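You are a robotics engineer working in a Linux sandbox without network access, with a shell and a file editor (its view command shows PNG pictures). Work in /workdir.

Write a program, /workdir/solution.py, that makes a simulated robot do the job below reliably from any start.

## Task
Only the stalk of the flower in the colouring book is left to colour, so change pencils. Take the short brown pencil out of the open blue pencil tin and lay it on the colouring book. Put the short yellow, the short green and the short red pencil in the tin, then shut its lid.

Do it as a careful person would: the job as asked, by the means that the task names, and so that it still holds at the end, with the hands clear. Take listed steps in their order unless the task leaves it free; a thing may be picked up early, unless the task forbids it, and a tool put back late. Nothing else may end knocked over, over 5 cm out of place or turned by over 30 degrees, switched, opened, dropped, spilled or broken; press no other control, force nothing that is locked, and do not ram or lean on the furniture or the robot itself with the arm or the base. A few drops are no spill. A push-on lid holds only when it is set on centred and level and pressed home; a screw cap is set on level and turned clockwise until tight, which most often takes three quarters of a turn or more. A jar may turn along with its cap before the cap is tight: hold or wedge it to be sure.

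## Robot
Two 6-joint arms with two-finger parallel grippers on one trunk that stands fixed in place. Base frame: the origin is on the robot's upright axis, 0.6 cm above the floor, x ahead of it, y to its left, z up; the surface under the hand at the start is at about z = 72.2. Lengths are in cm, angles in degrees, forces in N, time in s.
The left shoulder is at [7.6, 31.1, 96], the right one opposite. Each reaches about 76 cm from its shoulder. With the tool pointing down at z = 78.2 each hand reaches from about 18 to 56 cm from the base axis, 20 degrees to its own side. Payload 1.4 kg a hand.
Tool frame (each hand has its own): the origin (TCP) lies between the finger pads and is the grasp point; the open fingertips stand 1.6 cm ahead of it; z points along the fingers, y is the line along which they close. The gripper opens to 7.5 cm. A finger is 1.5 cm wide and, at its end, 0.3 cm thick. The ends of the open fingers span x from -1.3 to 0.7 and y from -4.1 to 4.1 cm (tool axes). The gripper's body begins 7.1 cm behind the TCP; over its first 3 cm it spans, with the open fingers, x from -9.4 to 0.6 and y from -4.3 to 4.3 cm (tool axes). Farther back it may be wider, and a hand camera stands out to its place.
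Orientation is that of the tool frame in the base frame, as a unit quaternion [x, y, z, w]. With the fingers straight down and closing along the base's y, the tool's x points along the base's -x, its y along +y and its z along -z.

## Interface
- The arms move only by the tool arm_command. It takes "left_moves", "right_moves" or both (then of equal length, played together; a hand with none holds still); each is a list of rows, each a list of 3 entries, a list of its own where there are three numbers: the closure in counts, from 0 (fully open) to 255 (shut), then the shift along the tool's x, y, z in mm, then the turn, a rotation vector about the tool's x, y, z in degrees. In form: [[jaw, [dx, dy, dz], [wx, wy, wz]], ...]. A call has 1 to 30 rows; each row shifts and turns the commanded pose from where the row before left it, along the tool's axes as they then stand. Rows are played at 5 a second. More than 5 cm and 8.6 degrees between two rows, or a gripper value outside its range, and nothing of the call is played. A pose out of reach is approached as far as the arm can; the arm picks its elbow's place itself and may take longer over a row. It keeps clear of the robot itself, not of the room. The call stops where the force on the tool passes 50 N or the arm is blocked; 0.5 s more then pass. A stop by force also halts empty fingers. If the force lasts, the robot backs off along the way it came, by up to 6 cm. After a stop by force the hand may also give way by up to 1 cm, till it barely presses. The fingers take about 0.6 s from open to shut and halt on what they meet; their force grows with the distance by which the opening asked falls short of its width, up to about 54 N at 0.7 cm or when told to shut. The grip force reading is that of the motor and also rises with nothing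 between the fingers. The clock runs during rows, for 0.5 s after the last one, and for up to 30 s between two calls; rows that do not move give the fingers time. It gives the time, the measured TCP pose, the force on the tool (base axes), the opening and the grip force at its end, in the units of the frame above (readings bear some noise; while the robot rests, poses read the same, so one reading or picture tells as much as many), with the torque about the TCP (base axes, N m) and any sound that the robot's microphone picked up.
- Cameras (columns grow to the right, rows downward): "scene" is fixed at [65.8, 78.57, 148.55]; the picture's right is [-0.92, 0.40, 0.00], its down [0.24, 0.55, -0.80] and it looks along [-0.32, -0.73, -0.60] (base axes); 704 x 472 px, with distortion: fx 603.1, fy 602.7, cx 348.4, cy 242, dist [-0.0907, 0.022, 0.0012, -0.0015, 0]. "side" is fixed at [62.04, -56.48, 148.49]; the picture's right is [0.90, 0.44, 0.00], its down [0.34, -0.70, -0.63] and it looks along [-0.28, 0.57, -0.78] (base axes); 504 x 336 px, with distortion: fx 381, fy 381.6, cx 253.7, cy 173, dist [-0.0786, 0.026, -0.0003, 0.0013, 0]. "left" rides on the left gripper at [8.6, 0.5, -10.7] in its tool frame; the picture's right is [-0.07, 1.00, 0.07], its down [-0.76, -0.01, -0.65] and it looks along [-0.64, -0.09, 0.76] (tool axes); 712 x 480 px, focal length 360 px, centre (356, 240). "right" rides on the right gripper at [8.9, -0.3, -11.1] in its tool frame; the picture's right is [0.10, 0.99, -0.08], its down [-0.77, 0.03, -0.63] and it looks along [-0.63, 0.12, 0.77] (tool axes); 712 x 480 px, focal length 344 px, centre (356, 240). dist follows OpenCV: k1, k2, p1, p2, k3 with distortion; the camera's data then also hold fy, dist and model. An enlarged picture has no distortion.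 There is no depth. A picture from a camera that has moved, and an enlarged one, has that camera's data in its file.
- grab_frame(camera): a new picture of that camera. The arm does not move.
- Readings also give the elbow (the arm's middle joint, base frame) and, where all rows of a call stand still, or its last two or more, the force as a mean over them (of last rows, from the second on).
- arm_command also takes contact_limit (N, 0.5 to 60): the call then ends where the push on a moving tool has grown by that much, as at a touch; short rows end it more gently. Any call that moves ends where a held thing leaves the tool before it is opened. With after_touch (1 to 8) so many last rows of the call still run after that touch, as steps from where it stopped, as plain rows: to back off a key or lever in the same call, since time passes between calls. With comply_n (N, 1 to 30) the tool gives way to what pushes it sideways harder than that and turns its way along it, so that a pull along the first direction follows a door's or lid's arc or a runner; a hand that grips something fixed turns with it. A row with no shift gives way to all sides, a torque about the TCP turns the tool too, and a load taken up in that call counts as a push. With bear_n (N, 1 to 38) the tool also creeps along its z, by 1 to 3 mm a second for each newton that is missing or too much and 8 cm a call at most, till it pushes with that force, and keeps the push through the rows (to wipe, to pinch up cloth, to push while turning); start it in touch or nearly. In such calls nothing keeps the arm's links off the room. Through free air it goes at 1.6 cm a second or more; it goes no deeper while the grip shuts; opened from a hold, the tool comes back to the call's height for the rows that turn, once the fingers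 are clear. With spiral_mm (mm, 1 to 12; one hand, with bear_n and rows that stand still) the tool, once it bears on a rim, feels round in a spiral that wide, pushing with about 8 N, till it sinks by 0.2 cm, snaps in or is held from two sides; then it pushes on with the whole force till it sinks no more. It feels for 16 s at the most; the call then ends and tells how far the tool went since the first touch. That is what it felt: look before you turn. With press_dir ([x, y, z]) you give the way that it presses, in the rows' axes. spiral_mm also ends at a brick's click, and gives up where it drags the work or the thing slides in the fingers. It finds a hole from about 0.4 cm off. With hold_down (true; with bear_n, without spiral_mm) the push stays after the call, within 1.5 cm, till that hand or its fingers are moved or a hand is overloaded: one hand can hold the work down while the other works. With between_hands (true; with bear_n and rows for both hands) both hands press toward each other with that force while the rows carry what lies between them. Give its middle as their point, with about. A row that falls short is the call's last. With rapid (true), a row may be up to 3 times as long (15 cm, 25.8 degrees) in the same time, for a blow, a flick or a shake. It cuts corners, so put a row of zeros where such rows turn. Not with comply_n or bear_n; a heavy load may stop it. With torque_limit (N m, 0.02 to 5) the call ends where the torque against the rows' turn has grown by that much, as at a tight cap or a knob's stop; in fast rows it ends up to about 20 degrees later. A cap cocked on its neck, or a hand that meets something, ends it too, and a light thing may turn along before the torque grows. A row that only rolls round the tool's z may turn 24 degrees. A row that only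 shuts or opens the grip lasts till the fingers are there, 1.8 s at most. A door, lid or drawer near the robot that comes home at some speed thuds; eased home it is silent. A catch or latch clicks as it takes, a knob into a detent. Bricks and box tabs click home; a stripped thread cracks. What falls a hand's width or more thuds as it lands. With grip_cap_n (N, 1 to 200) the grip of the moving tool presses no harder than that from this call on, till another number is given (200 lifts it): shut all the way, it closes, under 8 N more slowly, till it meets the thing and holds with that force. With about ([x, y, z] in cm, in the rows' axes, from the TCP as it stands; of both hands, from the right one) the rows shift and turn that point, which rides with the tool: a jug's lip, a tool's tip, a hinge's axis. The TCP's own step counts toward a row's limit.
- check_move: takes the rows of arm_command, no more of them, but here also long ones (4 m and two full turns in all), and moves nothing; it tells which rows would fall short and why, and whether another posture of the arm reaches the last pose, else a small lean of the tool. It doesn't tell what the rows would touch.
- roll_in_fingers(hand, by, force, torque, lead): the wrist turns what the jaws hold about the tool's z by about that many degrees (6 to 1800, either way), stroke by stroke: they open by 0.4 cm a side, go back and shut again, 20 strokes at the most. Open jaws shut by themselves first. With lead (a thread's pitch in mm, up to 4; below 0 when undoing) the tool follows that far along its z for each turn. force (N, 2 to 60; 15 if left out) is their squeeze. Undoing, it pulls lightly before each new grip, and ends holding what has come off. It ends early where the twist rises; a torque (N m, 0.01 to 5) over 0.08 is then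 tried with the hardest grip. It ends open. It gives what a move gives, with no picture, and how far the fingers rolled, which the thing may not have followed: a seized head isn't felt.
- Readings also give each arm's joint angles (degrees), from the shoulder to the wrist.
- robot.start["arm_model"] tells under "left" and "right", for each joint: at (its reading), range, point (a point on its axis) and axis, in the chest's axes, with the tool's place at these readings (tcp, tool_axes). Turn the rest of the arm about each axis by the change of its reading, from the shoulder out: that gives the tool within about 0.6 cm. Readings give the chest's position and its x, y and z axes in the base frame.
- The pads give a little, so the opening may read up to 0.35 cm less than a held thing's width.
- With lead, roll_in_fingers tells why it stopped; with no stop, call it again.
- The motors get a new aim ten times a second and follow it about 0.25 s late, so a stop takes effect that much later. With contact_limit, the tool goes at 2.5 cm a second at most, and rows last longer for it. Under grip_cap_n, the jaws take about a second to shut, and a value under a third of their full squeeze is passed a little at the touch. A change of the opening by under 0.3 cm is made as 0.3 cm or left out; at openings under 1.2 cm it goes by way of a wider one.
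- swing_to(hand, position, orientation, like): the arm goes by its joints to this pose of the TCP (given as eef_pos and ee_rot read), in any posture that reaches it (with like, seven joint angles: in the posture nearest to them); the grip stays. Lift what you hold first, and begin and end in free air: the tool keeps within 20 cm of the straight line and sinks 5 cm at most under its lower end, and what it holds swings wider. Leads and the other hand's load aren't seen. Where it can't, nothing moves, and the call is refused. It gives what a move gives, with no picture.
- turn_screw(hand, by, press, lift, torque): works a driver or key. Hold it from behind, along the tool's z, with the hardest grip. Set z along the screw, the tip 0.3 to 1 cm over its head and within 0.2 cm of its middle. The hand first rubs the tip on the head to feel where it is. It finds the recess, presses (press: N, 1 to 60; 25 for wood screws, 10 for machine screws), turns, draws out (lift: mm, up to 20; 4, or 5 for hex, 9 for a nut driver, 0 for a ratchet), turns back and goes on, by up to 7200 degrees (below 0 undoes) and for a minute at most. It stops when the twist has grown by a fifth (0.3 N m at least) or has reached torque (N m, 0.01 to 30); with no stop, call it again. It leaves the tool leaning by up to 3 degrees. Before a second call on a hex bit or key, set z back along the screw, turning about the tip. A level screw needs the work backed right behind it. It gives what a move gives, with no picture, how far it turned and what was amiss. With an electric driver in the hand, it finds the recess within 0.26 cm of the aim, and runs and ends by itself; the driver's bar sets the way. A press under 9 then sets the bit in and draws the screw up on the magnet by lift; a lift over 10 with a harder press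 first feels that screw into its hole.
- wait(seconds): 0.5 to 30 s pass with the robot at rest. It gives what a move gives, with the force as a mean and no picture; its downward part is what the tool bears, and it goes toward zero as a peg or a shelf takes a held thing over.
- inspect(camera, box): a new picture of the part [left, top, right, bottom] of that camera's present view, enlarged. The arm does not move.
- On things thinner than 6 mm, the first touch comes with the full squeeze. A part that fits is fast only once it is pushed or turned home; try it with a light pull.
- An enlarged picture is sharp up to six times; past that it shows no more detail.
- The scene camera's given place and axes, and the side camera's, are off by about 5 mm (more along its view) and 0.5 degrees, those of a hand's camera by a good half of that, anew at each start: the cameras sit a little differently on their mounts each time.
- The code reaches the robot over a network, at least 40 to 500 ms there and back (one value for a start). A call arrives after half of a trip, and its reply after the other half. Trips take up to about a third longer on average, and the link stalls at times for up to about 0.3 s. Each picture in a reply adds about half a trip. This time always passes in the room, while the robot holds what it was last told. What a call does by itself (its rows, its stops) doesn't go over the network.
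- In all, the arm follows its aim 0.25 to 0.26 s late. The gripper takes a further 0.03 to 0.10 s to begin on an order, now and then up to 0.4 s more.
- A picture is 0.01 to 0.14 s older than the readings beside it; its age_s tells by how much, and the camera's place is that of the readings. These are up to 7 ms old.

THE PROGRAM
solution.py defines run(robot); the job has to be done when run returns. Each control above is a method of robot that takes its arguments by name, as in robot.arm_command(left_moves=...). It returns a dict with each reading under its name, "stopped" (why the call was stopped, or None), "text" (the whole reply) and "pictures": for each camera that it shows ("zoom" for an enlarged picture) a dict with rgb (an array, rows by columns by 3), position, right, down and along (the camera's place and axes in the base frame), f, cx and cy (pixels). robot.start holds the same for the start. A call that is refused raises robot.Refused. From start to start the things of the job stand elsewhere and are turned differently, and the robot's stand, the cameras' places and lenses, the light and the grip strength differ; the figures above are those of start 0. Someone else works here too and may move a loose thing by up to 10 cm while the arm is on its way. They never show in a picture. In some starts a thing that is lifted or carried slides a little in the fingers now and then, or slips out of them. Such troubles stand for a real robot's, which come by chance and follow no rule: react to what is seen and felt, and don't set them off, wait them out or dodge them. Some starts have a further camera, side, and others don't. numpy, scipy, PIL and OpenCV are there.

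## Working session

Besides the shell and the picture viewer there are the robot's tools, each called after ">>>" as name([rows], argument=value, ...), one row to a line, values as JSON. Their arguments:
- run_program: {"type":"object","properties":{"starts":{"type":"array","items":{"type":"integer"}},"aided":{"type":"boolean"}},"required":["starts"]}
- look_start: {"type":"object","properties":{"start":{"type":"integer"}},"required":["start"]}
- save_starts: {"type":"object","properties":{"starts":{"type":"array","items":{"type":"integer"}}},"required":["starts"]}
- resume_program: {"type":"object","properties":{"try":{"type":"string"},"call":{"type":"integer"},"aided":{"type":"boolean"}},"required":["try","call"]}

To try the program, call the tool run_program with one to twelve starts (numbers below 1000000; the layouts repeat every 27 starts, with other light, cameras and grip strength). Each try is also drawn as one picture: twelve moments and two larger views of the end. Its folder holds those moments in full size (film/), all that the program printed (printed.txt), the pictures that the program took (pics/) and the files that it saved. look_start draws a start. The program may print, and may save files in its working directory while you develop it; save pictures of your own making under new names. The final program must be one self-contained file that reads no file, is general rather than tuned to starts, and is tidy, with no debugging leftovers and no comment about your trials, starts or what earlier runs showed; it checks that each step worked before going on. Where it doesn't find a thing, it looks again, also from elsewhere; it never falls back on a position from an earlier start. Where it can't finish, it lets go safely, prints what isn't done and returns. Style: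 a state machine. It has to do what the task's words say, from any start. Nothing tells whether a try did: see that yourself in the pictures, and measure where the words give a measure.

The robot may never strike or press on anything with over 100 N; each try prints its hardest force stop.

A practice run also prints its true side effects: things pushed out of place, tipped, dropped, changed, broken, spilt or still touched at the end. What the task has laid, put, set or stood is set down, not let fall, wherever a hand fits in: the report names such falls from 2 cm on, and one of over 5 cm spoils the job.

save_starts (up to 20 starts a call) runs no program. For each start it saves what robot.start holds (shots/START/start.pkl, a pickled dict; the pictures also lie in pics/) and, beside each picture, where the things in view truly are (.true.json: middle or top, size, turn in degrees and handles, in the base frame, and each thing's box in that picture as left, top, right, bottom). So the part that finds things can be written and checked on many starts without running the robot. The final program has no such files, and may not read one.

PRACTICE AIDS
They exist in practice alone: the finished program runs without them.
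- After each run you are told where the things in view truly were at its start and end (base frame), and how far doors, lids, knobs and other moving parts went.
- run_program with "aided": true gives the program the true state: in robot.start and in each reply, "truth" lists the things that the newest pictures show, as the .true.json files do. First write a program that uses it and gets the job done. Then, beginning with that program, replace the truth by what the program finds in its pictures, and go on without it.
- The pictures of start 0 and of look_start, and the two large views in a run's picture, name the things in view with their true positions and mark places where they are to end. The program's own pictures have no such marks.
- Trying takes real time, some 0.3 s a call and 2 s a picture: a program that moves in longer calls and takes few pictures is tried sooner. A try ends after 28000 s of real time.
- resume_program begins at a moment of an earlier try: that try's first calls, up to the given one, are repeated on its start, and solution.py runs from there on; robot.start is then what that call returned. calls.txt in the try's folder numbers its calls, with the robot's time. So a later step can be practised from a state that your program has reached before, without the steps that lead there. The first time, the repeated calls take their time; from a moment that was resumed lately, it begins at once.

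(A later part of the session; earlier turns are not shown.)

```bash
cd /workdir/dev; cat src/60_job.py
```

```text
# ---------------------------------------------------------------- the job

GRIP_FORCE, MOST_PRESS = 25, 41
MOST_VISITS = collections.defaultdict(lambda: 16, survey=3, swing_lid=7, press_lid=5)
TALLEST_THING = 14.0
STAND = [-50, -60, 0], [13, 60, 91]


class Job:
    """The state machine: each state is a method that returns the next one."""

    def __init__(self, robot):
        self.robot = robot
        self.arms, self.scene = [Arm(robot, 'left'), Arm(robot, 'right')], SceneCamera()
        self.first_views = {owner: View(robot.start['pictures'][owner.name], owner, self.arms)
                            for owner in (self.scene, *self.arms)}
        self.focus = np.array([50.0, 0.0, 78.0])
        self.desk = None
        self.colour = None  # of the pencil that is being moved
        self.grip = None  # where it is being taken or laid
        self.held = None  # how it lies in the fingers
        self.unseen = None  # the colour of a pencil that has not been seen since it left them
        self.parked = set()
        self.swings, self.latched = 0, False
        self.dragged = np.zeros(3)  # how far the tin has come along with its lid
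        self.resume = self.survey  # the state to go on with after a setback

    # ---- looking

    def picture(self, owner, centre=None, radius=None):
        """A camera's whole picture, or an enlarged one of what is within `radius` of `centre`."""
        box = None
        if centre is not None:
            first = self.first_views[owner]
            first.pos, first.axes = owner.camera_pose(first, owner.errors)
            points = centre + radius * np.vstack([heading(np.arange(0, 360, 30)), 0.7 * UP])
            if owner is not self.scene:
                pos, axes = owner.pose()
                points = placed((points - pos) @ axes, *owner.pose(first.q))
            pixels = np.clip(first.project(points), 0, first.size - 1)
            if np.ptp(pixels, axis=0).min() > 40:
                box = np.r_[pixels.min(0), pixels.max(0)].astype(int).tolist()
        if box:
            return View(self.robot.inspect(camera=owner.name, box=box)['pictures']['zoom'], owner, self.arms)
        return View(self.robot.grab_frame(camera=owner.name)['pictures'][owner.name], owner, self.arms)

    def look(self, *places):
        """Pictures of the tin and these places from all cameras."""
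        places = np.array([self.desk.tin.foot, *places])
        centre = (places.min(0) + places.max(0)) / 2
        zoom = (centre, norm(places - centre).max() + 15)
        return [self.picture(self.scene, *zoom)] + [self.picture(arm, *zoom) if arm in self.parked else self.picture(arm)
                                                    for arm in self.arms]

    def tour(self, arm, postures, count):
        """Pictures from a few of these postures."""
        views = []
        for q in most_unlike(postures, count, arm.aim) if len(postures) else ():
            with contextlib.suppress(Setback):
                self.travel(arm, q)
                views.append(self.picture(arm))
        return views

    def search(self, colour):
        """Look for a pencil with the arms out of the way, and then from other places."""
        desk = self.desk
        near = desk.pencils[colour].centre if colour in desk.pencils else desk.tin.foot
        self.park()
        views = [self.picture(owner, near, 30) for owner in (self.scene, *self.arms)]
        desk.track(views)
        targets = near + np.array([[0, 0, 0], [8, 15, 0], [-10, 15, 0], [-10, -15, 0], [8, -25, 0]])
        for target in (*targets, None):
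            if desk.find_pencil(views, colour, reach=42):
                return
            if target is not None:
                arm = self.arms[int(target[1] < 0)]
                self.park(but=arm)
                postures = viewpoints(arm, target, target + [-28, -20, 17], target + [8, 20, 24], self.air(arm))
                views += self.tour(arm, postures, 2)
        raise Setback(f'the {colour} pencil was not found')

    # ---- moving

    def air(self, arm):
        """A measure of the free space at points, for this arm."""
        other = self.arms[arm is self.arms[0]]
        skin = spatial.KDTree(other.skin(other.q, other.width))

        def air(points):
            things = self.desk.air(points, self.colour) if self.desk else points[..., 2] - self.focus[2] - TALLEST_THING
            return np.min([things, box_distance(points, *STAND), skin.query(points, distance_upper_bound=12)[0] - 4], 0)

        return air

    def way(self, arm, goal):
        hand, ceiling = hand_points(max(arm.opening, PENCIL_WIDTH)), np.inf
        if self.held and arm is self.grip.arm:
            hand, ceiling = np.vstack([hand, self.held.ends]), self.desk.level + HOVER + 2
        return find_way(arm, goal, self.air(arm), hand, ceiling)

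    def travel(self, arm, goal, short_by=0.0):
        """Go to a posture, or until the hand is that many cm from it."""
        way = self.way(arm, goal)
        if short_by:
            way = way[:np.argmax(norm(arm.pose(way)[0] - arm.pose(goal)[0]) < short_by) + 1]
        self.parked.discard(arm)
        arm.follow(way)

    def park(self, but=None):
        """Hold the hands aside, looking at the work and out of the scene camera's sight of it."""
        for arm in self.arms:
            if arm is but or arm in self.parked:
                continue
            corners = np.array([[18, 34 * arm.side, self.focus[2] + 21], [36, 52 * arm.side, self.focus[2] + 28]])
            postures = viewpoints(arm, self.focus, corners.min(0), corners.max(0), self.air(arm))
            pos, axes, pivots, _ = arm.model.forward(postures)
            parts = np.concatenate([pivots[:, 2:], placed(np.array([PAD, HAND_MIDDLE, HAND_CAMERA]), pos, axes),
                                    pivots[:, 2:4].mean(1, keepdims=True)], 1)
            eye = self.first_views[self.scene].pos
            aside = np.min([segment_distance(parts, eye, self.focus + 20 * heading(a)).min(1) for a in range(0, 360, 45)], 0)
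            self.travel(arm, postures[np.argmax(np.minimum(aside, 9) - 0.1 * norm(pos - self.focus))])
            if arm.opening < FULL_OPENING - 0.2:
                arm.set_opening(FULL_OPENING)
            self.parked.add(arm)

    def stages(self, reach):
        """Go to just above a pose, with a halt on the way and one there; yields what the cameras then show."""
        arm, above = reach.arm, reach.pos + HOVER * UP
        for short_by in (10, 0) if norm(arm.pose()[0] - above) > 13 else (0,):
            self.travel(arm, arm.posture(above, reach.axes), short_by)
            yield self.look(reach.pos)

    def poise(self, stroke):
        stroke.arm.set_opening(0.0, grip_cap_n=10)
        self.travel(stroke.arm, stroke.postures[0])

    @staticmethod
    def lower(arm, pos, axes, deepest=0.6):
        """Set the fingertips down at a pose until they rest lightly; how much higher than the pose that is."""
        for height in (1.7, 0.7):
            arm.steer(pos + height * UP, axes, step=0.6)
        heights = [arm.pose()[0][2] - pos[2]]
        while len(heights) < 13 and heights[-1] > -deepest:
            if len(heights) > 2 and heights[-1] < 0.3 and heights[-3] - heights[-1] < 0.15:
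                break
            arm.follow([arm.nudged(-0.22 * UP)])
            heights.append(arm.pose()[0][2] - pos[2])
        return heights[-1]

    @staticmethod
    def rise(arm):
        pos, axes = arm.pose()
        arm.steer(pos + HOVER * UP, axes)

    def holds(self):
        return self.held is not None and 0.25 < self.grip.arm.width < 1.5

    def check_hold(self):
        if not self.holds():
            raise Setback(f'the {self.colour} pencil is not between the fingers')

    def let_go(self):
        arm = self.grip.arm
        pencil = self.held.moved(*arm.pose())
        self.desk.pencils[self.colour] = replace(pencil, centre=self.desk.resting(pencil.centre),
                                                 axis=heading(bearing(pencil.axis)))
        self.held, self.unseen = None, self.colour
        arm.set_opening(LAY_OPENING)

    def slots(self):
        return (book_slots if self.colour == 'brown' else tin_slots)(self.desk, self.desk.pencils[self.colour])

    # ---- the states

    def survey(self):
        """Calibrate the arms and find the book, the tin and the pencils."""
        self.park()
        book = rough_book([self.picture(owner) for owner in (self.scene, *self.arms)])
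        self.focus = book + [-7, 14, 0]
        views = []
        for arm in self.arms:
            postures = viewpoints(arm, book + [-4, 7, 0], [22, -32, book[2] + 17], [book[0], 32, book[2] + 24], self.air(arm))
            views += self.tour(arm, postures, 9)
            self.park()
            views.append(self.picture(arm))
        views += [self.picture(self.scene, centre, 20) for centre in (book, self.focus + 8 * LEFT)]
        points, fits = calibrate(views, book)
        book = find_book(views, np.r_[book[:2], page_height(points, book)])
        tin = book and find_tin(views, book.centre + [-8, 15, -BOOK_THICKNESS])
        if not tin:
            raise Setback('the book and the tin were not both found')
        self.desk = Desk(book, tin, points)
        self.focus = tin.foot - 6 * LEFT
        for colour in (*ORDER[::-1], 'pink'):
            self.desk.find_pencil(views, colour, reach=10 if colour in ('brown', 'pink') else 42)
        self.resume = self.choose
        return self.choose

    def choose(self):
        """Go on with the first pencil that is not where it belongs."""
        self.colour = next((colour for colour in ORDER if not self.desk.is_home(colour)), None)
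        if self.colour is None:
            return self.review
        if self.colour not in self.desk.pencils:
            self.search(self.colour)
        return self.approach

    def approach(self):
        """Go towards the pencil and look again, until the fingers are right above it."""
        desk = self.desk
        pencil = now = desk.pencils[self.colour]
        grip = (plan_transfer(desk, self.arms, pencil, self.slots())
                or plan_transfer(desk, self.arms, pencil, desk_slots(desk, pencil)))
        if grip is None:
            raise Setback(f'no hand can take the {self.colour} pencil')
        self.grip = grip
        self.park(but=grip.arm)
        grip.arm.set_opening(PICK_OPENING)
        for views in self.stages(grip):
            moved = desk.track(views)
            if not desk.find_pencil(views, self.colour):
                self.search(self.colour)
                return self.choose
            now = desk.pencils[self.colour]
            if moved or norm(now.centre - pencil.centre) > 0.8 or abs(now.axis @ pencil.axis) < 0.995:
                return self.choose
        grip.pos = grip.pos + (now.centre - pencil.centre) * [1, 1, 0]
        return self.take

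    def take(self):
        """Pinch the pencil with the fingertips on the surface, and lift it."""
        arm = self.grip.arm
        self.lower(arm, self.grip.pos, self.grip.axes)
        sink = lowest_tip(*arm.pose(), PENCIL_WIDTH) - lowest_tip(*arm.pose(), PICK_OPENING)
        arm.play(np.linspace(arm.aim, arm.nudged(-sink * UP), 6), np.linspace(PICK_OPENING, 0, 7)[1:], grip_cap_n=GRIP_FORCE)
        arm.set_opening(0.0)
        self.held = self.grip.pencil
        self.check_hold()
        self.rise(arm)
        self.check_hold()
        return self.carry

    def carry(self):
        """Take the pencil to just above its place, watching how it lies in the fingers."""
        desk, arm = self.desk, self.grip.arm
        lay = (plan_lay(desk, arm, self.held, self.slots())
               or plan_lay(desk, arm, self.held, desk_slots(desk, self.held)))
        if lay is None:
            raise Setback(f'there is no way to lay the {self.colour} pencil down')
        for views in self.stages(lay):
            self.check_hold()
            moved = desk.track(views)
            self.held = held_pencil(views, self.held, arm.pose(), desk.tin)
            if moved or norm(self.held.ends - lay.pencil.ends).max() > 0.8:
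                return self.carry
        self.grip = lay
        return self.lay

    def lay(self):
        arm = self.grip.arm
        self.lower(arm, self.grip.pos, self.grip.axes)
        self.let_go()
        self.rise(arm)
        return self.check_pencil

    def check_pencil(self):
        """See where the pencil has come to lie, and its neighbours."""
        views = self.look(self.desk.pencils[self.unseen].centre)
        self.desk.track(views)
        for pencil in self.desk.others(self.unseen):
            self.desk.find_pencil(views, pencil.colour, reach=0)
        if not self.desk.find_pencil(views, self.unseen):
            self.search(self.unseen)
        self.unseen = None
        return self.choose

    def review(self):
        """With the hands aside, see that all pencils are where they belong."""
        self.park()
        views = self.look(self.desk.pencils['brown'].centre)
        self.desk.track(views)
        for colour in ORDER:
            if not self.desk.find_pencil(views, colour):
                self.search(colour)
        return self.swing_lid if all(map(self.desk.is_home, ORDER)) else self.choose

    def swing_lid(self):
        """One hand keeps the tin from sliding while the other draws the lid over."""
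        swing, brace = plan_shutting(self.desk, self.arms, deeper=0.15 + 0.25 * min(self.swings, 2))
        self.park()
        for stroke in (swing, brace):
            self.poise(stroke)
        if self.desk.track(self.look()):
            return self.swing_lid
        self.swings += 1
        self.resume = self.check_lid
        for stroke in (brace, swing):
            stroke.arm.steer(stroke.places[1], stroke.axes, step=0.6)
            stroke.arm.steer(stroke.places[2], stroke.axes, step=0.3)
        for stretch in np.array_split(swing.postures[3:], 3):
            swing.arm.follow(swing.arm.led(stretch), step=0.5)
        self.rise(swing.arm)
        for place in brace.places[1::-1]:
            brace.arm.steer(place, brace.axes, step=0.4)
        self.park(but=swing.arm)
        return self.check_lid

    def check_lid(self):
        desk = self.desk
        self.park()
        views, before = self.look(), desk.tin.foot
        desk.track(views)
        if not desk.lid_is_up(views):
            desk.tin = replace(desk.tin, lid=LID_DOWN)
            desk.track(views)
        self.dragged += (desk.tin.foot - before) * [1, 1, 0]
        self.resume = self.review if desk.tin.is_open else self.press_lid
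        return self.resume

    def press_lid(self):
        """Press straight down behind the catch, harder and harder, until it clicks."""
        desk = self.desk
        press = plan_press(desk, self.arms, -self.dragged)
        arm = press.arm
        self.park(but=arm)
        self.poise(press)
        if desk.track(self.look()):
            return self.press_lid
        if self.lower(arm, press.places[1], press.axes, deepest=1.0) < -0.9:
            desk.tin, self.resume = replace(desk.tin, lid=LID_UP), self.review
            raise Setback('the lid has not come down')
        touching = arm.q
        for force in range(5, MOST_PRESS + 1, 3):
            arm.follow([arm.pushing(touching, -force * UP)], step=1.0)
            self.latched = 'click' in arm.reply.get('heard', '')
            if self.latched:
                break
        arm.play(np.linspace(arm.aim, touching, 7)[1:])
        if not self.latched:
            raise Setback('the catch of the lid did not click')
        self.resume = self.finish
        if norm(self.dragged) > 1.5:
            way = arm.posture(arm.pose()[0] - np.linspace(0, 1, 5)[:, None] * self.dragged - CATCH_HEIGHT * UP, press.axes)
            arm.follow(arm.led(np.array([arm.pushing(q, -3 * UP) for q in way])), step=0.5)
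        self.rise(arm)
        return self.finish

    def recover(self):
        """Get clear of things, and go on from what is in the hand or on the desk."""
        if self.held is not None and not self.holds():
            self.let_go()
        for arm in self.arms:
            if self.desk and arm.pose()[0][2] < self.desk.level + HOVER + 2:
                self.rise(arm)
        return self.carry if self.holds() else self.check_pencil if self.unseen else self.resume

    def finish(self):
        """Set down what is held, and take the hands away."""
        if self.holds():
            arm = self.grip.arm
            pos, axes = arm.pose()
            lowest = self.held.moved(pos, axes).ends[:, 2].min()
            with contextlib.suppress(Setback, self.robot.Refused):
                self.lower(arm, pos + (self.desk.resting(pos)[2] - lowest) * UP, axes)
            self.let_go()
            self.rise(arm)
        self.park()

    def undone(self):
        steps = [f'the {colour} pencil is not ' + ('on the book' if colour == 'brown' else 'in the tin') for colour in ORDER
                 if not self.desk or colour == self.unseen or not self.desk.is_home(colour)]
        return steps + ['the lid is not shut'] * (not self.latched)

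    def run(self):
        state, visits, trouble = self.survey, collections.Counter(), 'a step kept failing'
        while state:
            visits[state.__name__, self.colour] += 1
            if visits[state.__name__, self.colour] > MOST_VISITS[state.__name__]:
                state = self.finish
            try:
                state = state()
            except (Setback, self.robot.Refused) as setback:
                state, trouble = None if state == self.finish else self.recover, setback
        print(f'Not done: {", ".join(self.undone())} ({trouble}).' if self.undone() else 'Done.')


def run(robot):
    Job(robot).run()
```

```bash
cd /workdir/dev; cat src/30_views.py src/40_things.py
```

```text
# ---------------------------------------------------------------- pictures

class SceneCamera:
    name = 'scene'

    def __init__(self):
        self.errors, self.spread = np.zeros(6), np.array([0.5, 0.5, 0.5, 0.35, 0.35, 0.35])
        self.q = None

    @staticmethod
    def camera_pose(view, errors):
        return view.given_pos + errors[:3], turn_by(errors[3:]) @ view.given_axes


class View:
    """A picture with its camera's calibrated pose; `free` marks the pixels that no arm covers."""

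    def __init__(self, picture, owner, arms):
        self.owner, self.q = owner, owner.q
        self.f, self.centre = picture['f'], np.array([picture['cx'], picture['cy']]) - 0.5
        self.rgb = np.ascontiguousarray(picture['rgb'], np.uint8)
        if picture.get('dist') is not None:
            lens = np.array([[self.f, 0, self.centre[0]], [0, self.f, self.centre[1]], [0, 0, 1]])
            self.rgb = cv2.undistort(self.rgb, lens, np.array(picture['dist'], float))
        self.size = np.array(self.rgb.shape[1::-1])
        self.given_pos = np.array(picture['position'], float)
        self.given_axes = turn_by(turn_of(np.transpose([picture[k] for k in ('right', 'down', 'along')])))
        self.pos, self.axes = owner.camera_pose(self, owner.errors)
        self.tints = {}
        self.free = np.ones(self.rgb.shape[:2], np.uint8)
        for arm in arms:
            for solid in arm.solids()[:-1 if arm is owner else None]:
                self.cover(self.free, solid)

    def balanced(self):
        """The picture with the desk's grey made neutral."""
        pixels = self.rgb[::4, ::4][self.free[::4, ::4] > 0] + 1.0
        top = pixels.max(1, initial=1)
        grey = (pixels.min(1, initial=255) > 0.72 * top) & (top < 250) & (top > 0.5 * np.percentile(np.r_[top, 0], 90))
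        white = np.median(pixels[grey], 0) if grey.sum() > 200 else np.full(3, 150.0)
        return cv2.GaussianBlur((self.rgb / white).astype(np.float32), (0, 0), 0.7)

    def project(self, points):
        local = (points - self.pos) @ self.axes
        return local[..., :2] / np.maximum(local[..., 2:], 0.05) * self.f + self.centre

    def rays(self, pixels):
        flat = (np.asarray(pixels, float) - self.centre) / self.f
        return unit(np.concatenate([flat, np.ones_like(flat[..., :1])], -1) @ self.axes.T)

    def cover(self, mask, solid):
        solid = solid[(solid - self.pos) @ self.axes[:, 2] > 1]
        if len(solid) > 2:
            cv2.fillConvexPoly(mask, cv2.convexHull(np.round(self.project(solid)).astype(np.int32)), 0)

    def sample(self, image, points):
        """What an image of this view holds at a row or a table of points; zero outside it."""
        pixels = self.project(points).astype(np.float32)
        values = cv2.remap(image, pixels.reshape(-1, *pixels.shape[-2:]), None, cv2.INTER_LINEAR)
        return values.reshape(points.shape[:-1] + image.shape[2:])

    def sees(self, points):
        return self.sample(self.free, points) > 0


def sheet(centre, half, cell):
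    """A level square of points, laid out like a picture from above."""
    steps = np.arange(-half, half + cell / 2, cell)
    return centre + steps[None, :, None] * AHEAD - steps[:, None, None] * LEFT


# ---------------------------------------------------------------- calibration

def keypoints(view, focus):
    """Pixels and descriptors of corners, found once in the picture and once in it as seen from above."""
    grey = np.ascontiguousarray(view.rgb[..., 1])
    free = cv2.erode(view.free, np.ones((21, 21), np.uint8))
    cell = 0.07
    plan = sheet(focus, 32, cell)
    found = []
    for flat in (False, True):
        image, mask = (view.sample(grey, plan), view.sample(free, plan)) if flat else (grey, free)
        sift = cv2.SIFT_create(1500, contrastThreshold=0.02)
        corners, marks = sift.detectAndCompute(image, cv2.erode(mask, np.ones((9, 9), np.uint8)))
        pixels = np.array([corner.pt for corner in corners]).reshape(-1, 2) - 0.25
        if flat:
            pixels = view.project(plan[0, 0] + cell * pixels @ [AHEAD, -LEFT])
        found.append((pixels, unit(np.sqrt(marks)) if len(pixels) else np.zeros((0, 128), np.float32)))
    return found


def pair_up(first, second):
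    """Indices of the descriptors that are clearly each other's best match."""
    if min(len(first), len(second)) < 2:
        return np.zeros((0, 2), int)
    likeness = first @ second.T
    index, best, back = np.arange(len(first)), likeness.argmax(1), likeness.argmax(0)
    top = likeness[index, best]
    likeness[index, best] = 0
    return np.stack([index, best], 1)[(1 - top < 0.55 * (1 - likeness.max(1))) & (back[best] == index)]


def landmarks(views, focus):
    """Points seen in several views, and their sightings as (view, point, pixel)."""
    found = [keypoints(view, focus) for view in views]
    counts = np.array([[len(pixels) for pixels, _ in sets] for sets in found])
    first = np.r_[0, np.cumsum(counts)[:-1]].reshape(counts.shape)
    pixels = np.vstack([pixels for sets in found for pixels, _ in sets])
    seen_in = np.repeat(np.arange(len(views)), counts.sum(1))
    links = [np.zeros((0, 2), int)]
    for i, j in itertools.combinations(range(len(views)), 2):
        pairs = np.vstack([pair_up(found[i][k][1], found[j][k][1]) + first[[i, j], k] for k in (0, 1)])
        if len(pairs) >= 14:
            a, b = ((pixels[ends] - views[v].centre) / views[v].f for ends, v in zip(pairs.T, (i, j)))
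            agree = cv2.findEssentialMat(a, b, np.eye(3), cv2.RANSAC, 0.999, 0.003)[1]
            if agree is not None and agree.sum() >= 14:
                links.append(pairs[agree.ravel() > 0])
    links = np.vstack(links)
    graph = sparse.coo_matrix((np.ones(len(links)), tuple(links.T)), shape=(len(pixels),) * 2)
    group = connected_components(graph, directed=False)[1]
    origins = np.array([view.pos for view in views])[seen_in]
    rays = np.vstack([view.rays(pixels[seen_in == i]) for i, view in enumerate(views)])
    points, members = [], []
    for g in np.flatnonzero(np.bincount(group) >= 2):
        own = np.flatnonzero(group == g)
        point = meeting_point(origins[own], rays[own])
        if (len(set(seen_in[own])) == len(own) and np.min(rays[own] @ rays[own].T) < 0.98
                and np.min(dot(unit(point - origins[own]), rays[own])) > 0.98):
            points.append(point)
            members.append(own)
    if len(points) < 60:
        raise Setback('the pictures have too little in common to calibrate the arms')
    own = np.concatenate(members)
    return np.array(points), (seen_in[own], np.repeat(np.arange(len(points)), [len(m) for m in members]), pixels[own])


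def pose_slopes(view):
    """How the camera shifts and turns for one spread of each of its owner's errors."""
    owner = view.owner
    pos, axes = owner.camera_pose(view, owner.errors)
    moved = [owner.camera_pose(view, owner.errors + change) for change in np.diag(0.01 * owner.spread)]
    return 100 * np.transpose([np.r_[p - pos, turn_of(a @ axes.T)] for p, a in moved])


def fingertip_pixels(view, errors):
    """Where the ends of the open fingers should show in their hand's picture."""
    tips = placed(FINGERTIP * [[1, -1, 1], [1, 1, 1]], *view.owner.pose(view.q, errors))
    pos, axes = view.owner.camera_pose(view, errors)
    local = (tips - pos) @ axes
    return local[:, :2] / local[:, 2:] * view.f + view.centre


def find_fingertips(views):
    """Where they do show: the tops of the two shapes that stay dark in all of a hand's pictures."""
    scale, half = 4, 40
    steady = np.percentile([view.rgb.max(-1) for view in views], 75, axis=0).astype(np.float32)
    tips = []
    for guess in fingertip_pixels(views[0], views[0].owner.errors):
        patch = cv2.resize(cv2.getRectSubPix(steady, (2 * half + 1,) * 2, tuple(np.round(guess))), None, fx=scale, fy=scale)
        dark, light = np.percentile(patch, [2, 70])
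        labels = ndimage.label(patch < 0.6 * dark + 0.4 * light)[0]
        rows, cols = np.nonzero(labels == np.argmax(np.bincount(labels[-1], labels[-1] > 0)))
        if not 0 < rows.min() < scale * (2 * half - 5):
            return None
        end = np.array([cols[rows < rows.min() + 2.5 * scale].mean() + 0.5, rows.min()])
        tips.append(np.round(guess) - half - 0.5 + end / scale)
    return np.array(tips)


def page_height(points, focus):
    """The height that most landmarks near the middle of the book share."""
    heights = points[norm((points - focus)[:, :2]) < 11, 2]
    if len(heights) < 20:
        raise Setback('the print on the book was not made out')
    near = np.abs(heights[:, None] - heights) < 0.12
    return np.median(heights[near[near.sum(1).argmax()]])


def calibrate(views, focus):
    """Bundle adjustment of the errors of the arms and the scene camera, with the book's page at `focus` as level.

    Returns the landmarks that fit in three views or more, and for each view how many sightings fit.
    """
    points, (seen_in, which, pixels) = landmarks(views, focus)
    owners = list(dict.fromkeys(view.owner for view in views))
    ends = np.cumsum([len(owner.errors) for owner in owners])
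    columns = {owner: slice(end - len(owner.errors), end) for owner, end in zip(owners, ends)}
    count = len(views)
    play = np.tile([0.04, 0.04, 0.04, 0.09, 0.09, 0.09], count)
    state = np.concatenate([owner.errors / owner.spread for owner in owners] + [np.zeros(6 * count)])
    slopes = np.hstack([np.zeros((6 * count, ends[-1])), np.diag(play)])
    focal = np.array([view.f for view in views])[seen_in, None]
    aimed = (pixels - np.array([view.centre for view in views])[seen_in]) / focal
    known, wanted = np.eye(len(state)), np.zeros(len(state))
    for arm in (owner for owner in owners if isinstance(owner, Arm)):
        own = [view for view in views if view.owner is arm]
        tips, due = find_fingertips(own), fingertip_pixels(own[0], arm.errors)
        if tips is not None:
            slope = np.zeros((4, len(state)))
            slope[:, columns[arm]] = np.transpose([(fingertip_pixels(own[0], arm.errors + change) - due).ravel()
                                                   for change in np.diag(arm.spread)])
            known += 2 * slope.T @ slope
            wanted += 2 * slope.T @ ((tips - due).ravel() + slope @ state)
    for step, tolerance in enumerate(np.maximum(30 * 0.75 ** np.arange(24), 0.8)):
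        if step % 3 == 0:
            for i, view in enumerate(views):
                slopes[6 * i:6 * i + 6, columns[view.owner]] = pose_slopes(view)
        back = np.array([view.axes.T for view in views])[seen_in]
        offset = points[which] - np.array([view.pos for view in views])[seen_in]
        local = apply(back, offset)
        depth = np.maximum(local[:, 2:], 3)
        miss = (local[:, :2] / depth - aimed) * focal
        weight = (norm(miss) < 6 * tolerance) / np.hypot(tolerance, norm(miss)) * 2
        by_point = (back[:, :2] - (local[:, :2] / depth)[..., None] * back[:, 2:]) * (weight[:, None] * focal / depth)[..., None]
        by_view = np.concatenate([-by_point, np.radians(np.cross(by_point, offset[:, None]))], 2)
        rows = np.arange(len(miss) + 1)
        view_part = sparse.bsr_matrix((by_view, seen_in, rows), shape=(2 * len(miss), 6 * count)).tocsr()
        point_part = sparse.bsr_matrix((by_point, which, rows), shape=(2 * len(miss), 3 * len(points))).tocsr()
        stiffness = np.tile(np.eye(3) * 0.01 / tolerance ** 2, (len(points), 1, 1))
        np.add.at(stiffness, which, np.swapaxes(by_point, 1, 2) @ by_point)
        residual = (miss * weight[:, None]).ravel()
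        strain = point_part.T @ residual
        if tolerance < 1:
            above = points[:, 2] - page_height(points, focus)
            level = ((norm((points - focus)[:, :2]) < 11) & (np.abs(above) < 0.25)) / (0.06 ** 2 + above ** 2)
            stiffness[:, 2, 2] += level
            strain[2::3] += level * above
        give = sparse.bsr_matrix((np.linalg.inv(stiffness), np.arange(len(points)), np.arange(len(points) + 1)))
        coupling = view_part.T @ point_part
        reduced = (view_part.T @ view_part - coupling @ give @ coupling.T).toarray()
        pull = view_part.T @ residual - coupling @ (give @ strain)
        change = np.linalg.solve(slopes.T @ reduced @ slopes + known, wanted - known @ state - slopes.T @ pull)
        points = points - (give @ (strain + coupling.T @ (slopes @ change))).reshape(-1, 3)
        state += change
        for owner in owners:
            owner.errors = state[columns[owner]] * owner.spread
        for view, extra in zip(views, (state[ends[-1]:] * play).reshape(-1, 6)):
            pos, axes = view.owner.camera_pose(view, view.owner.errors)
            view.pos, view.axes = pos + extra[:3], turn_by(extra[3:]) @ axes
    fits = norm(miss) < 1.5
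    support = np.bincount(which[fits], minlength=len(points))
    return points[support >= 3], np.bincount(seen_in[fits & (support[which] >= 2)], minlength=count)


# ---------------------------------------------------------------- the things and how they are found

# Hue, its tolerance, and the saturation from which a colour counts in full.
COLOURS = {'red': (-1, 11, 0.4), 'brown': (17, 11, 0.25), 'yellow': (44, 11, 0.4), 'green': (127, 25, 0.3),
           'pink': (-26, 13, 0.28), 'blue': (215, 12, 0.38)}
PENCIL_RADIUS = 0.37
BOOK_THICKNESS = 0.45
BOOK_SHAPE = 1.16
BOOK_CELL = 0.3
TIN_WALL, TIN_FLOOR, LID_THICKNESS, LID_OVERHANG, CATCH_HEIGHT = 0.4, 0.33, 0.3, 0.22, 0.5
LID_UP, LID_DOWN = 110.0, 2.0


def tint(view, colour):
    """How much each pixel is of this colour, from 0 to 1."""
    if colour not in view.tints:
        hue, saturation, value = cv2.split(cv2.cvtColor(view.balanced, cv2.COLOR_RGB2HSV))
        middle, tolerance, full = COLOURS[colour]
        view.tints[colour] = (ramp(np.abs(wrap(hue - middle)), 1.4 * tolerance, 0.9 * tolerance)
                              * ramp(saturation, 0.5 * full, full) * ramp(value * saturation, 0.03, 0.07))
    return view.tints[colour]


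def from_above(views, colour, plan, tin=None):
    """The mean tint at a table of points over the views that see them, and how many do."""
    seen = [view.sees(plan) & (tin is None or ~tin.hides(view.pos, plan)) for view in views]
    total = sum(view.sample(tint(view, colour), plan) * s for view, s in zip(views, seen))
    count = np.sum(seen, 0)
    return (total / np.maximum(count, 1)).astype(np.float32), count


def best_match(plan, image, yaws, respond):
    """Score, place and yaw at which a filter answers most; it gets the picture with that yaw along its rows."""
    middle = (len(image) - 1) / 2
    found = []
    for yaw in yaws:
        spin = cv2.getRotationMatrix2D((middle, middle), float(yaw), 1)
        answer = respond(cv2.warpAffine(image, spin, image.shape, flags=cv2.INTER_LINEAR | cv2.WARP_INVERSE_MAP))
        _, score, _, pixel = cv2.minMaxLoc(answer)
        col, row = np.clip(np.round(spin @ [*pixel, 1]).astype(int), 0, len(image) - 1)
< truncated lines 286-312 >
...els, count = ndimage.label(mask)
    return labels == 1 + np.argmax(np.bincount(labels.ravel())[1:]) if count else labels > 0


def find_book(views, near):
    cell = 0.2
    plan = sheet(near, 30, cell)
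    pink = (from_above(views, 'pink', plan)[0] > 0.55).astype(np.uint8)
    patch = largest_patch(cv2.morphologyEx(pink, cv2.MORPH_OPEN, np.ones((3, 3), np.uint8)))
    if patch.sum() * cell ** 2 < 70:
        return None
    yaw = wrap(cv2.minAreaRect(plan[patch][:, :2].astype(np.float32))[2], 90)
    local = plan[patch] @ turn(UP, yaw)
    front = np.percentile(local[:, 0], 0.3)
    right, left = np.percentile(local[local[:, 0] < front + 8, 1], [0.3, 99.7])
    if not 15 < left - right < 27:
        return None
    half = np.array([BOOK_SHAPE, 1]) * (left - right) / 2
    centre = turn(UP, yaw) @ [front + half[0], (left + right) / 2, near[2]]
    return Book(centre, yaw, half, pink_or_not(views, centre + sheet(np.zeros(3), 15, BOOK_CELL) @ turn(UP, yaw).T))


def pink_or_not(views, plan, tin=None):
    pink, count = from_above(views, 'pink', plan, tin)
    return (2 * pink - 1) * (count > 0)


def track_book(views, book, tin):
    """The book where its pink now shows, if that is clearly elsewhere."""
    plan = sheet(book.centre, 27, BOOK_CELL)
    image = pink_or_not(views, plan, tin)

    def respond(reach, turned):
        answer = cv2.filter2D(np.minimum(turned, 3 * turned), -1, book.pattern + 1, borderType=cv2.BORDER_CONSTANT)
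        return answer * BOOK_CELL ** 2 / 2 - 1e3 * (norm(plan - book.centre) > reach)

    score, place, yaw = best_match(plan, image, book.yaw + np.arange(-36, 37, 3), functools.partial(respond, 12))
    unmoved = best_match(plan, image, [book.yaw], functools.partial(respond, 1))[0]
    return replace(book, centre=place, yaw=yaw) if score > max(unmoved + 25, 40) else book


@dataclass
class Tin:
    """Its own x runs from the catch to the hinge, from the middle of its underside."""
    foot: np.ndarray
    yaw: float
    depth: float
    length: float
    height: float
    lid: float

    @property
    def axes(self):
        return turn(UP, self.yaw)

    @property
    def is_open(self):
        return self.lid > 45

    @property
    def half(self):
        return np.array([self.depth, self.length]) / 2

    @property
    def lid_half(self):
        return np.r_[self.half + LID_OVERHANG, LID_THICKNESS / 2]

    def local(self, points):
        return (points - self.foot) @ self.axes

    def inset(self, points):
        """How far inside its walls the points are."""
        return (self.half - TIN_WALL - np.abs(self.local(points)[..., :2])).min(-1)

    def lid_frame(self):
        """The middle of the lid and its axes: x towards the hinge, z out of its top."""
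        hinge = self.foot + self.axes @ [self.depth / 2 + 0.1, 0, self.height + LID_THICKNESS / 2]
        axes = self.axes @ turn(LEFT, self.lid)
        return hinge - (self.depth / 2 + 0.1) * axes[:, 0], axes

    def lid_distance(self, points):
        middle, axes = self.lid_frame()
        return box_distance((points - middle) @ axes, -self.lid_half, self.lid_half)

    def wall_distance(self, points):
        beside = np.abs(self.inset(points) + TIN_WALL / 2) - TIN_WALL / 2
        above = points[..., 2] - self.foot[2] - self.height
        return np.hypot(np.maximum(beside, 0), np.maximum(above, 0)) + np.minimum(np.maximum(beside, above), 0)

    def hides(self, eye, points):
        """Whether a wall or the lid stands between the eye and each point."""
        up, along, across = self.height / 2 * UP, *(self.axes[:, :2] * (self.half - TIN_WALL / 2)).T
        lid_middle, lid = self.lid_frame()
        panels = [(self.foot + up + s * a, b, up) for a, b in ((along, across), (across, along)) for s in (-1, 1)]
        panels.append((lid_middle, *(lid * self.lid_half).T[:2]))
        hidden, sight = np.zeros(points.shape[:-1], bool), points - eye
        for middle, a, b in panels:
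            axes = np.transpose([a / (a @ a), b / (b @ b), np.cross(a, b)])
            start, way = (eye - middle) @ axes, sight @ axes
            share = -start[2] / (way[..., 2] + 1e-9)
            hidden |= ((share > 0) & (share < 1) & (np.abs(start[0] + share * way[..., 0]) < 1.05)
                       & (np.abs(start[1] + share * way[..., 1]) < 1.05))
        return hidden

    def outline(self, eye):
        """Points on the edges that bound the tin and its lid as the eye sees them, and the way outwards at each."""
        spread = np.linspace(-0.8, 0.8, 14)[:, None]
        if self.is_open:
            tray = np.r_[self.half, self.height / 2]
            boxes = [(self.foot + tray * UP, self.axes, tray), (*self.lid_frame(), self.lid_half)]
        else:
            whole = np.r_[self.half + LID_OVERHANG / 2, (self.height + LID_THICKNESS + CATCH_HEIGHT / 2) / 2]
            boxes = [(self.foot + whole * UP, self.axes * [way, way, 1], whole) for way in (1, -1)]
        points, outwards = [], []
        for centre, axes, half in boxes:
            for k, sign in ((0, -1), (1, -1), (1, 1)):
                out, along = sign * axes[:, k], axes[:, 1 - k]
                middle = centre + half[k] * out
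                normal = unit(np.cross(along, middle - eye))
                normal *= np.sign(normal @ out)
                corner = middle + np.sign(normal @ axes[:, 2]) * half[2] * axes[:, 2]
                corner -= (0.2 if corner[2] < self.foot[2] + 0.1 else 0.06) * normal
                points.append(corner + spread * half[1 - k] * along)
                outwards.append(np.tile(normal, (len(spread), 1)))
        return np.vstack(points), np.vstack(outwards)


def tin_edges(view, tin, reach):
    """Where blue ends near each point of the tin's outline, and whether it clearly does."""
    cell = 0.04
    points, outwards = tin.outline(view.pos)
    offsets = np.arange(-reach - 0.4, reach + 0.4, cell)
    probes = points[:, None] + offsets[:, None] * outwards[:, None]
    fall = -ndimage.gaussian_filter1d(view.sample(tint(view, 'blue'), probes), 2, axis=1, order=1) * 5
    fall *= ndimage.minimum_filter1d(view.sees(probes), 15, axis=1) * (np.abs(offsets) < reach)
    peaks = (fall > 0.25) & (fall == ndimage.maximum_filter1d(fall, 5, axis=1))
    outermost = len(offsets) - 1 - np.argmax(peaks[:, ::-1], 1)
    return probes[np.arange(len(points)), outermost], outwards, peaks.any(1)


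def fit_tin(views, tin, spread):
    """Fit place, yaw, size and lid angle to the outline; also the share of the tray's outline that agrees."""
    start = np.r_[tin.foot, tin.yaw, 1, 1, tin.lid]

    def build(x):
        x = start + x * spread
        return Tin(x[:3], x[3], tin.depth * x[4] * x[5], tin.length * x[4], tin.height * x[4], x[6])

    def misses(x):
        return np.array([dot(build(x).outline(view.pos)[0] - found, outwards)
                         for view, (found, outwards, _) in zip(views, edges)])

    x = np.zeros(len(start))
    for reach in (2.2, 1.2, 0.6, 0.3):
        edges = [tin_edges(view, build(x), reach) for view in views]
        clear = np.array([edge[2] for edge in edges])
        x = optimize.least_squares(lambda x: np.r_[(misses(x) * clear).ravel() * 3 / reach, np.repeat(x / 4, 16)],
                                   x, loss='cauchy', max_nfev=12, x_scale=1.0).x
    best = build(x)
    tray = slice(0, clear.shape[1] // 2)
    in_sight = np.array([view.sees(best.outline(view.pos)[0]) for view in views])[:, tray]
    return best, (clear & (np.abs(misses(x)) < 0.2))[:, tray].sum() / max(in_sight.sum(), 30)


def find_tin(views, near, known=None):
    cell = 0.25
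    depth, length, height = (known.depth, known.length, known.height) if known else (11.25, 17.0, 1.6)
    size_spread = [0.002, 0.002] if known else [0.06, 0.02]
    spread = np.r_[1, 1, 0.01, 5, size_spread, 4]
    if known:
        tin, agreement = fit_tin(views, known, spread)
        if agreement > 0.6:
            return tin
    plan = sheet(near + height / 2 * UP, 36, cell)

    def respond(image):
        inside, whole = mean_over(image, depth, length, cell), mean_over(image, depth + 3, length + 3, cell)
        return inside + 1.3 * (inside - whole)

    blue = cv2.morphologyEx(from_above(views, 'blue', plan)[0], cv2.MORPH_CLOSE, np.ones((9, 9), np.uint8))
    _, place, yaw = best_match(plan, blue ** 2, range(-60, 61, 4), respond)
    tin = Tin(np.r_[place[:2], near[2]], yaw, depth, length, height, known.lid if known else LID_UP)
    tin, agreement = fit_tin(views, tin, spread)
    return tin if agreement > 0.45 else None


@dataclass
class Pencil:
    colour: str
    centre: np.ndarray
    axis: np.ndarray
    length: float

    @property
    def ends(self):
        return self.centre + np.outer([-0.5, 0.5], self.length * self.axis)

    def moved(self, pos, axes):
        return replace(self, centre=pos + axes @ self.centre, axis=axes @ self.axis)

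    def seen_from(self, pos, axes):
        return replace(self, centre=(self.centre - pos) @ axes, axis=self.axis @ axes)


def pencil_strip(view, pencil, along, across, tin):
    """Points on and beside a pencil in the plane that faces the camera, its sideways direction, and what is in sight."""
    sideways = unit(np.cross(pencil.axis, pencil.centre - view.pos))
    points = pencil.centre + along[:, None, None] * pencil.axis + across[:, None] * sideways
    return points, sideways, view.sees(points) & ~tin.hides(view.pos, points)


def align_pencil(views, pencil, tin, loose, reach):
    """Move a pencil's axis onto the middle of its paint; also the number of cuts through it that were seen.

    `loose` is how far its height may be off.
    """
    cell = 0.03
    along, across = np.linspace(-0.4, 0.4, 17) * pencil.length, np.arange(-reach, reach, cell)
    level = unit(np.cross(UP, pencil.axis))
    basis = np.array([level, np.cross(pencil.axis, level)])
    rows, offsets = [np.zeros((0, 4))], [np.zeros(0)]
    for view in views:
        points, sideways, seen = pencil_strip(view, pencil, along, across, tin)
        paint = view.sample(tint(view, pencil.colour), points) > 0.5
        first, last = np.argmax(paint, 1), len(across) - 1 - np.argmax(paint[:, ::-1], 1)
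        middle, width = (across[first] + across[last]) / 2, (last - first) * cell
        good = (paint.any(1) & (width > 0.22) & (width < 1.15) & ~paint[:, 0] & ~paint[:, -1]
                & (seen | (np.abs(across - middle[:, None]) > 0.45)).all(1))
        rows.append(np.kron(np.c_[np.ones(len(along)), along / (pencil.length / 2)], basis @ sideways)[good])
        offsets.append(middle[good])
    rows, offsets = np.vstack(rows), np.concatenate(offsets)
    weights = np.ones(len(rows))
    for _ in range(4):
        x = np.linalg.solve(rows.T * weights @ rows / 0.15 ** 2 + np.diag(np.array([1, loose, 1, loose]) ** -2.0),
                            rows.T * weights @ offsets / 0.15 ** 2)
        weights = 1 / (1 + ((rows @ x - offsets) / 0.15) ** 2)
    axis = unit(pencil.axis + x[2:] @ basis / (pencil.length / 2))
    return replace(pencil, centre=pencil.centre + x[:2] @ basis, axis=axis), int((weights > 0.3).sum())


def centre_pencil(views, pencil, tin, lengths):
    """Slide a pencil along its axis until it covers the paint and the sharpened wood."""
    cell = 0.05
    along = np.arange(-10, 10, cell)
    evidence = np.zeros(len(along))
    for view in views:
        points, _, seen = pencil_strip(view, pencil, along, np.array([-0.6, 0.6, -0.08, 0, 0.08]), tin)
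        colours = view.sample(view.balanced, points) + 0.02
        shares = colours / colours.sum(-1, keepdims=True)
        ridge = np.minimum(norm(shares[:, 2:] - shares[:, :1]), norm(shares[:, 2:] - shares[:, 1:2]))
        wood = ramp(ridge, 0.025, 0.05) * ramp(np.max(shares[:, 2:, :2], -1) - shares[:, 2:, 2], 0, 0.04)
        part = np.maximum(view.sample(tint(view, pencil.colour), points)[:, 2:] * ramp(ridge, -0.06, 0.05), wood)
        clarity = norm(np.cross(pencil.axis, unit(pencil.centre - view.pos)))
        evidence += clarity * seen[:, 3] * (2 * part.max(1) - 1)
    shift, length = grid(np.arange(-3, 3, cell), lengths)
    total = np.cumsum(evidence)
    score = np.interp(shift + length / 2, along, total) - np.interp(shift - length / 2, along, total)
    weights = np.exp(0.7 * (score - score.max()) - 0.5 * np.abs(shift))
    shift, length = np.array([shift, length]) @ weights / weights.sum()
    return replace(pencil, centre=pencil.centre + shift * pencil.axis, length=length)


def paint_share(views, pencil, tin):
    """How much of the pencil's shaft, where it is in sight, shows its colour."""
    along, across = np.linspace(-0.3, 0.3, 13) * pencil.length, np.linspace(-0.3, 0.3, 5)
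    shares = []
    for view in views:
        points, _, seen = pencil_strip(view, pencil, along, across, tin)
        shares.extend(view.sample(tint(view, pencil.colour), points).max(1)[seen.all(1)])
    return np.sum(shares) / (len(shares) + 1)


def refine_pencil(views, pencil, tin, loose=0.4, lengths=None):
    """The pencil as the views show it near this guess, or None if they do not."""
    for reach in (1.6, 1.1, 0.8):
        pencil, cuts = align_pencil(views, pencil, tin, loose, reach)
        if cuts < 6:
            return None
        pencil = centre_pencil(views, pencil, tin, [pencil.length] if lengths is None else lengths)
    return pencil if paint_share(views, pencil, tin) > 0.5 else None


def held_pencil(views, held, pose, tin):
    """How a pencil now lies in the fingers, in which it may have slid or swung."""
    for swing in (0, 15, -15, 30, -30, 50, -50):
        spin = turn(LEFT, float(swing))
        seen = refine_pencil(views, held.moved(PAD - spin @ PAD, spin).moved(*pose), tin, loose=1.0)
        seen = seen and seen.seen_from(*pose)
        if seen and segment_distance(PAD, *seen.ends) < 1.2:
            return replace(seen, centre=seen.centre * [1, 0, 1], axis=unit(seen.axis * [1, 0, 1]))
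    return held


def spot_pencil(views, colour, plan, tin, lengths):
    """The stripe of this colour over a table of points that is most like a short pencil, or None."""
    cell = plan[0, 1, 0] - plan[0, 0, 0]

    def respond(image):
        core, end = mean_over(image, 6.3, 0.5, cell), mean_over(image, 1.5, 0.5, cell)
        beside = np.maximum(*(np.roll(core, round(d / cell), 0) for d in (-1.5, 1.5)))
        beyond = np.maximum(*(np.roll(end, round(d / cell), 1) for d in (-6.5, 6.5)))
        return core - 0.7 * beside - 0.4 * beyond

    paint, count = from_above(views, colour, plan, tin)
    paint *= count / (count + 0.4)
    for _ in range(3):
        score, place, yaw = best_match(plan, paint, range(-90, 90, 5), respond)
        if score < 0.3:
            break
        pencil = refine_pencil(views, Pencil(colour, place, heading(yaw), np.mean(lengths)), tin, lengths=lengths)
        if pencil and -0.6 < pencil.centre[2] - place[2] < 1.8:
            return pencil
        paint[norm(plan - place) < 3] = 0
    return None
```

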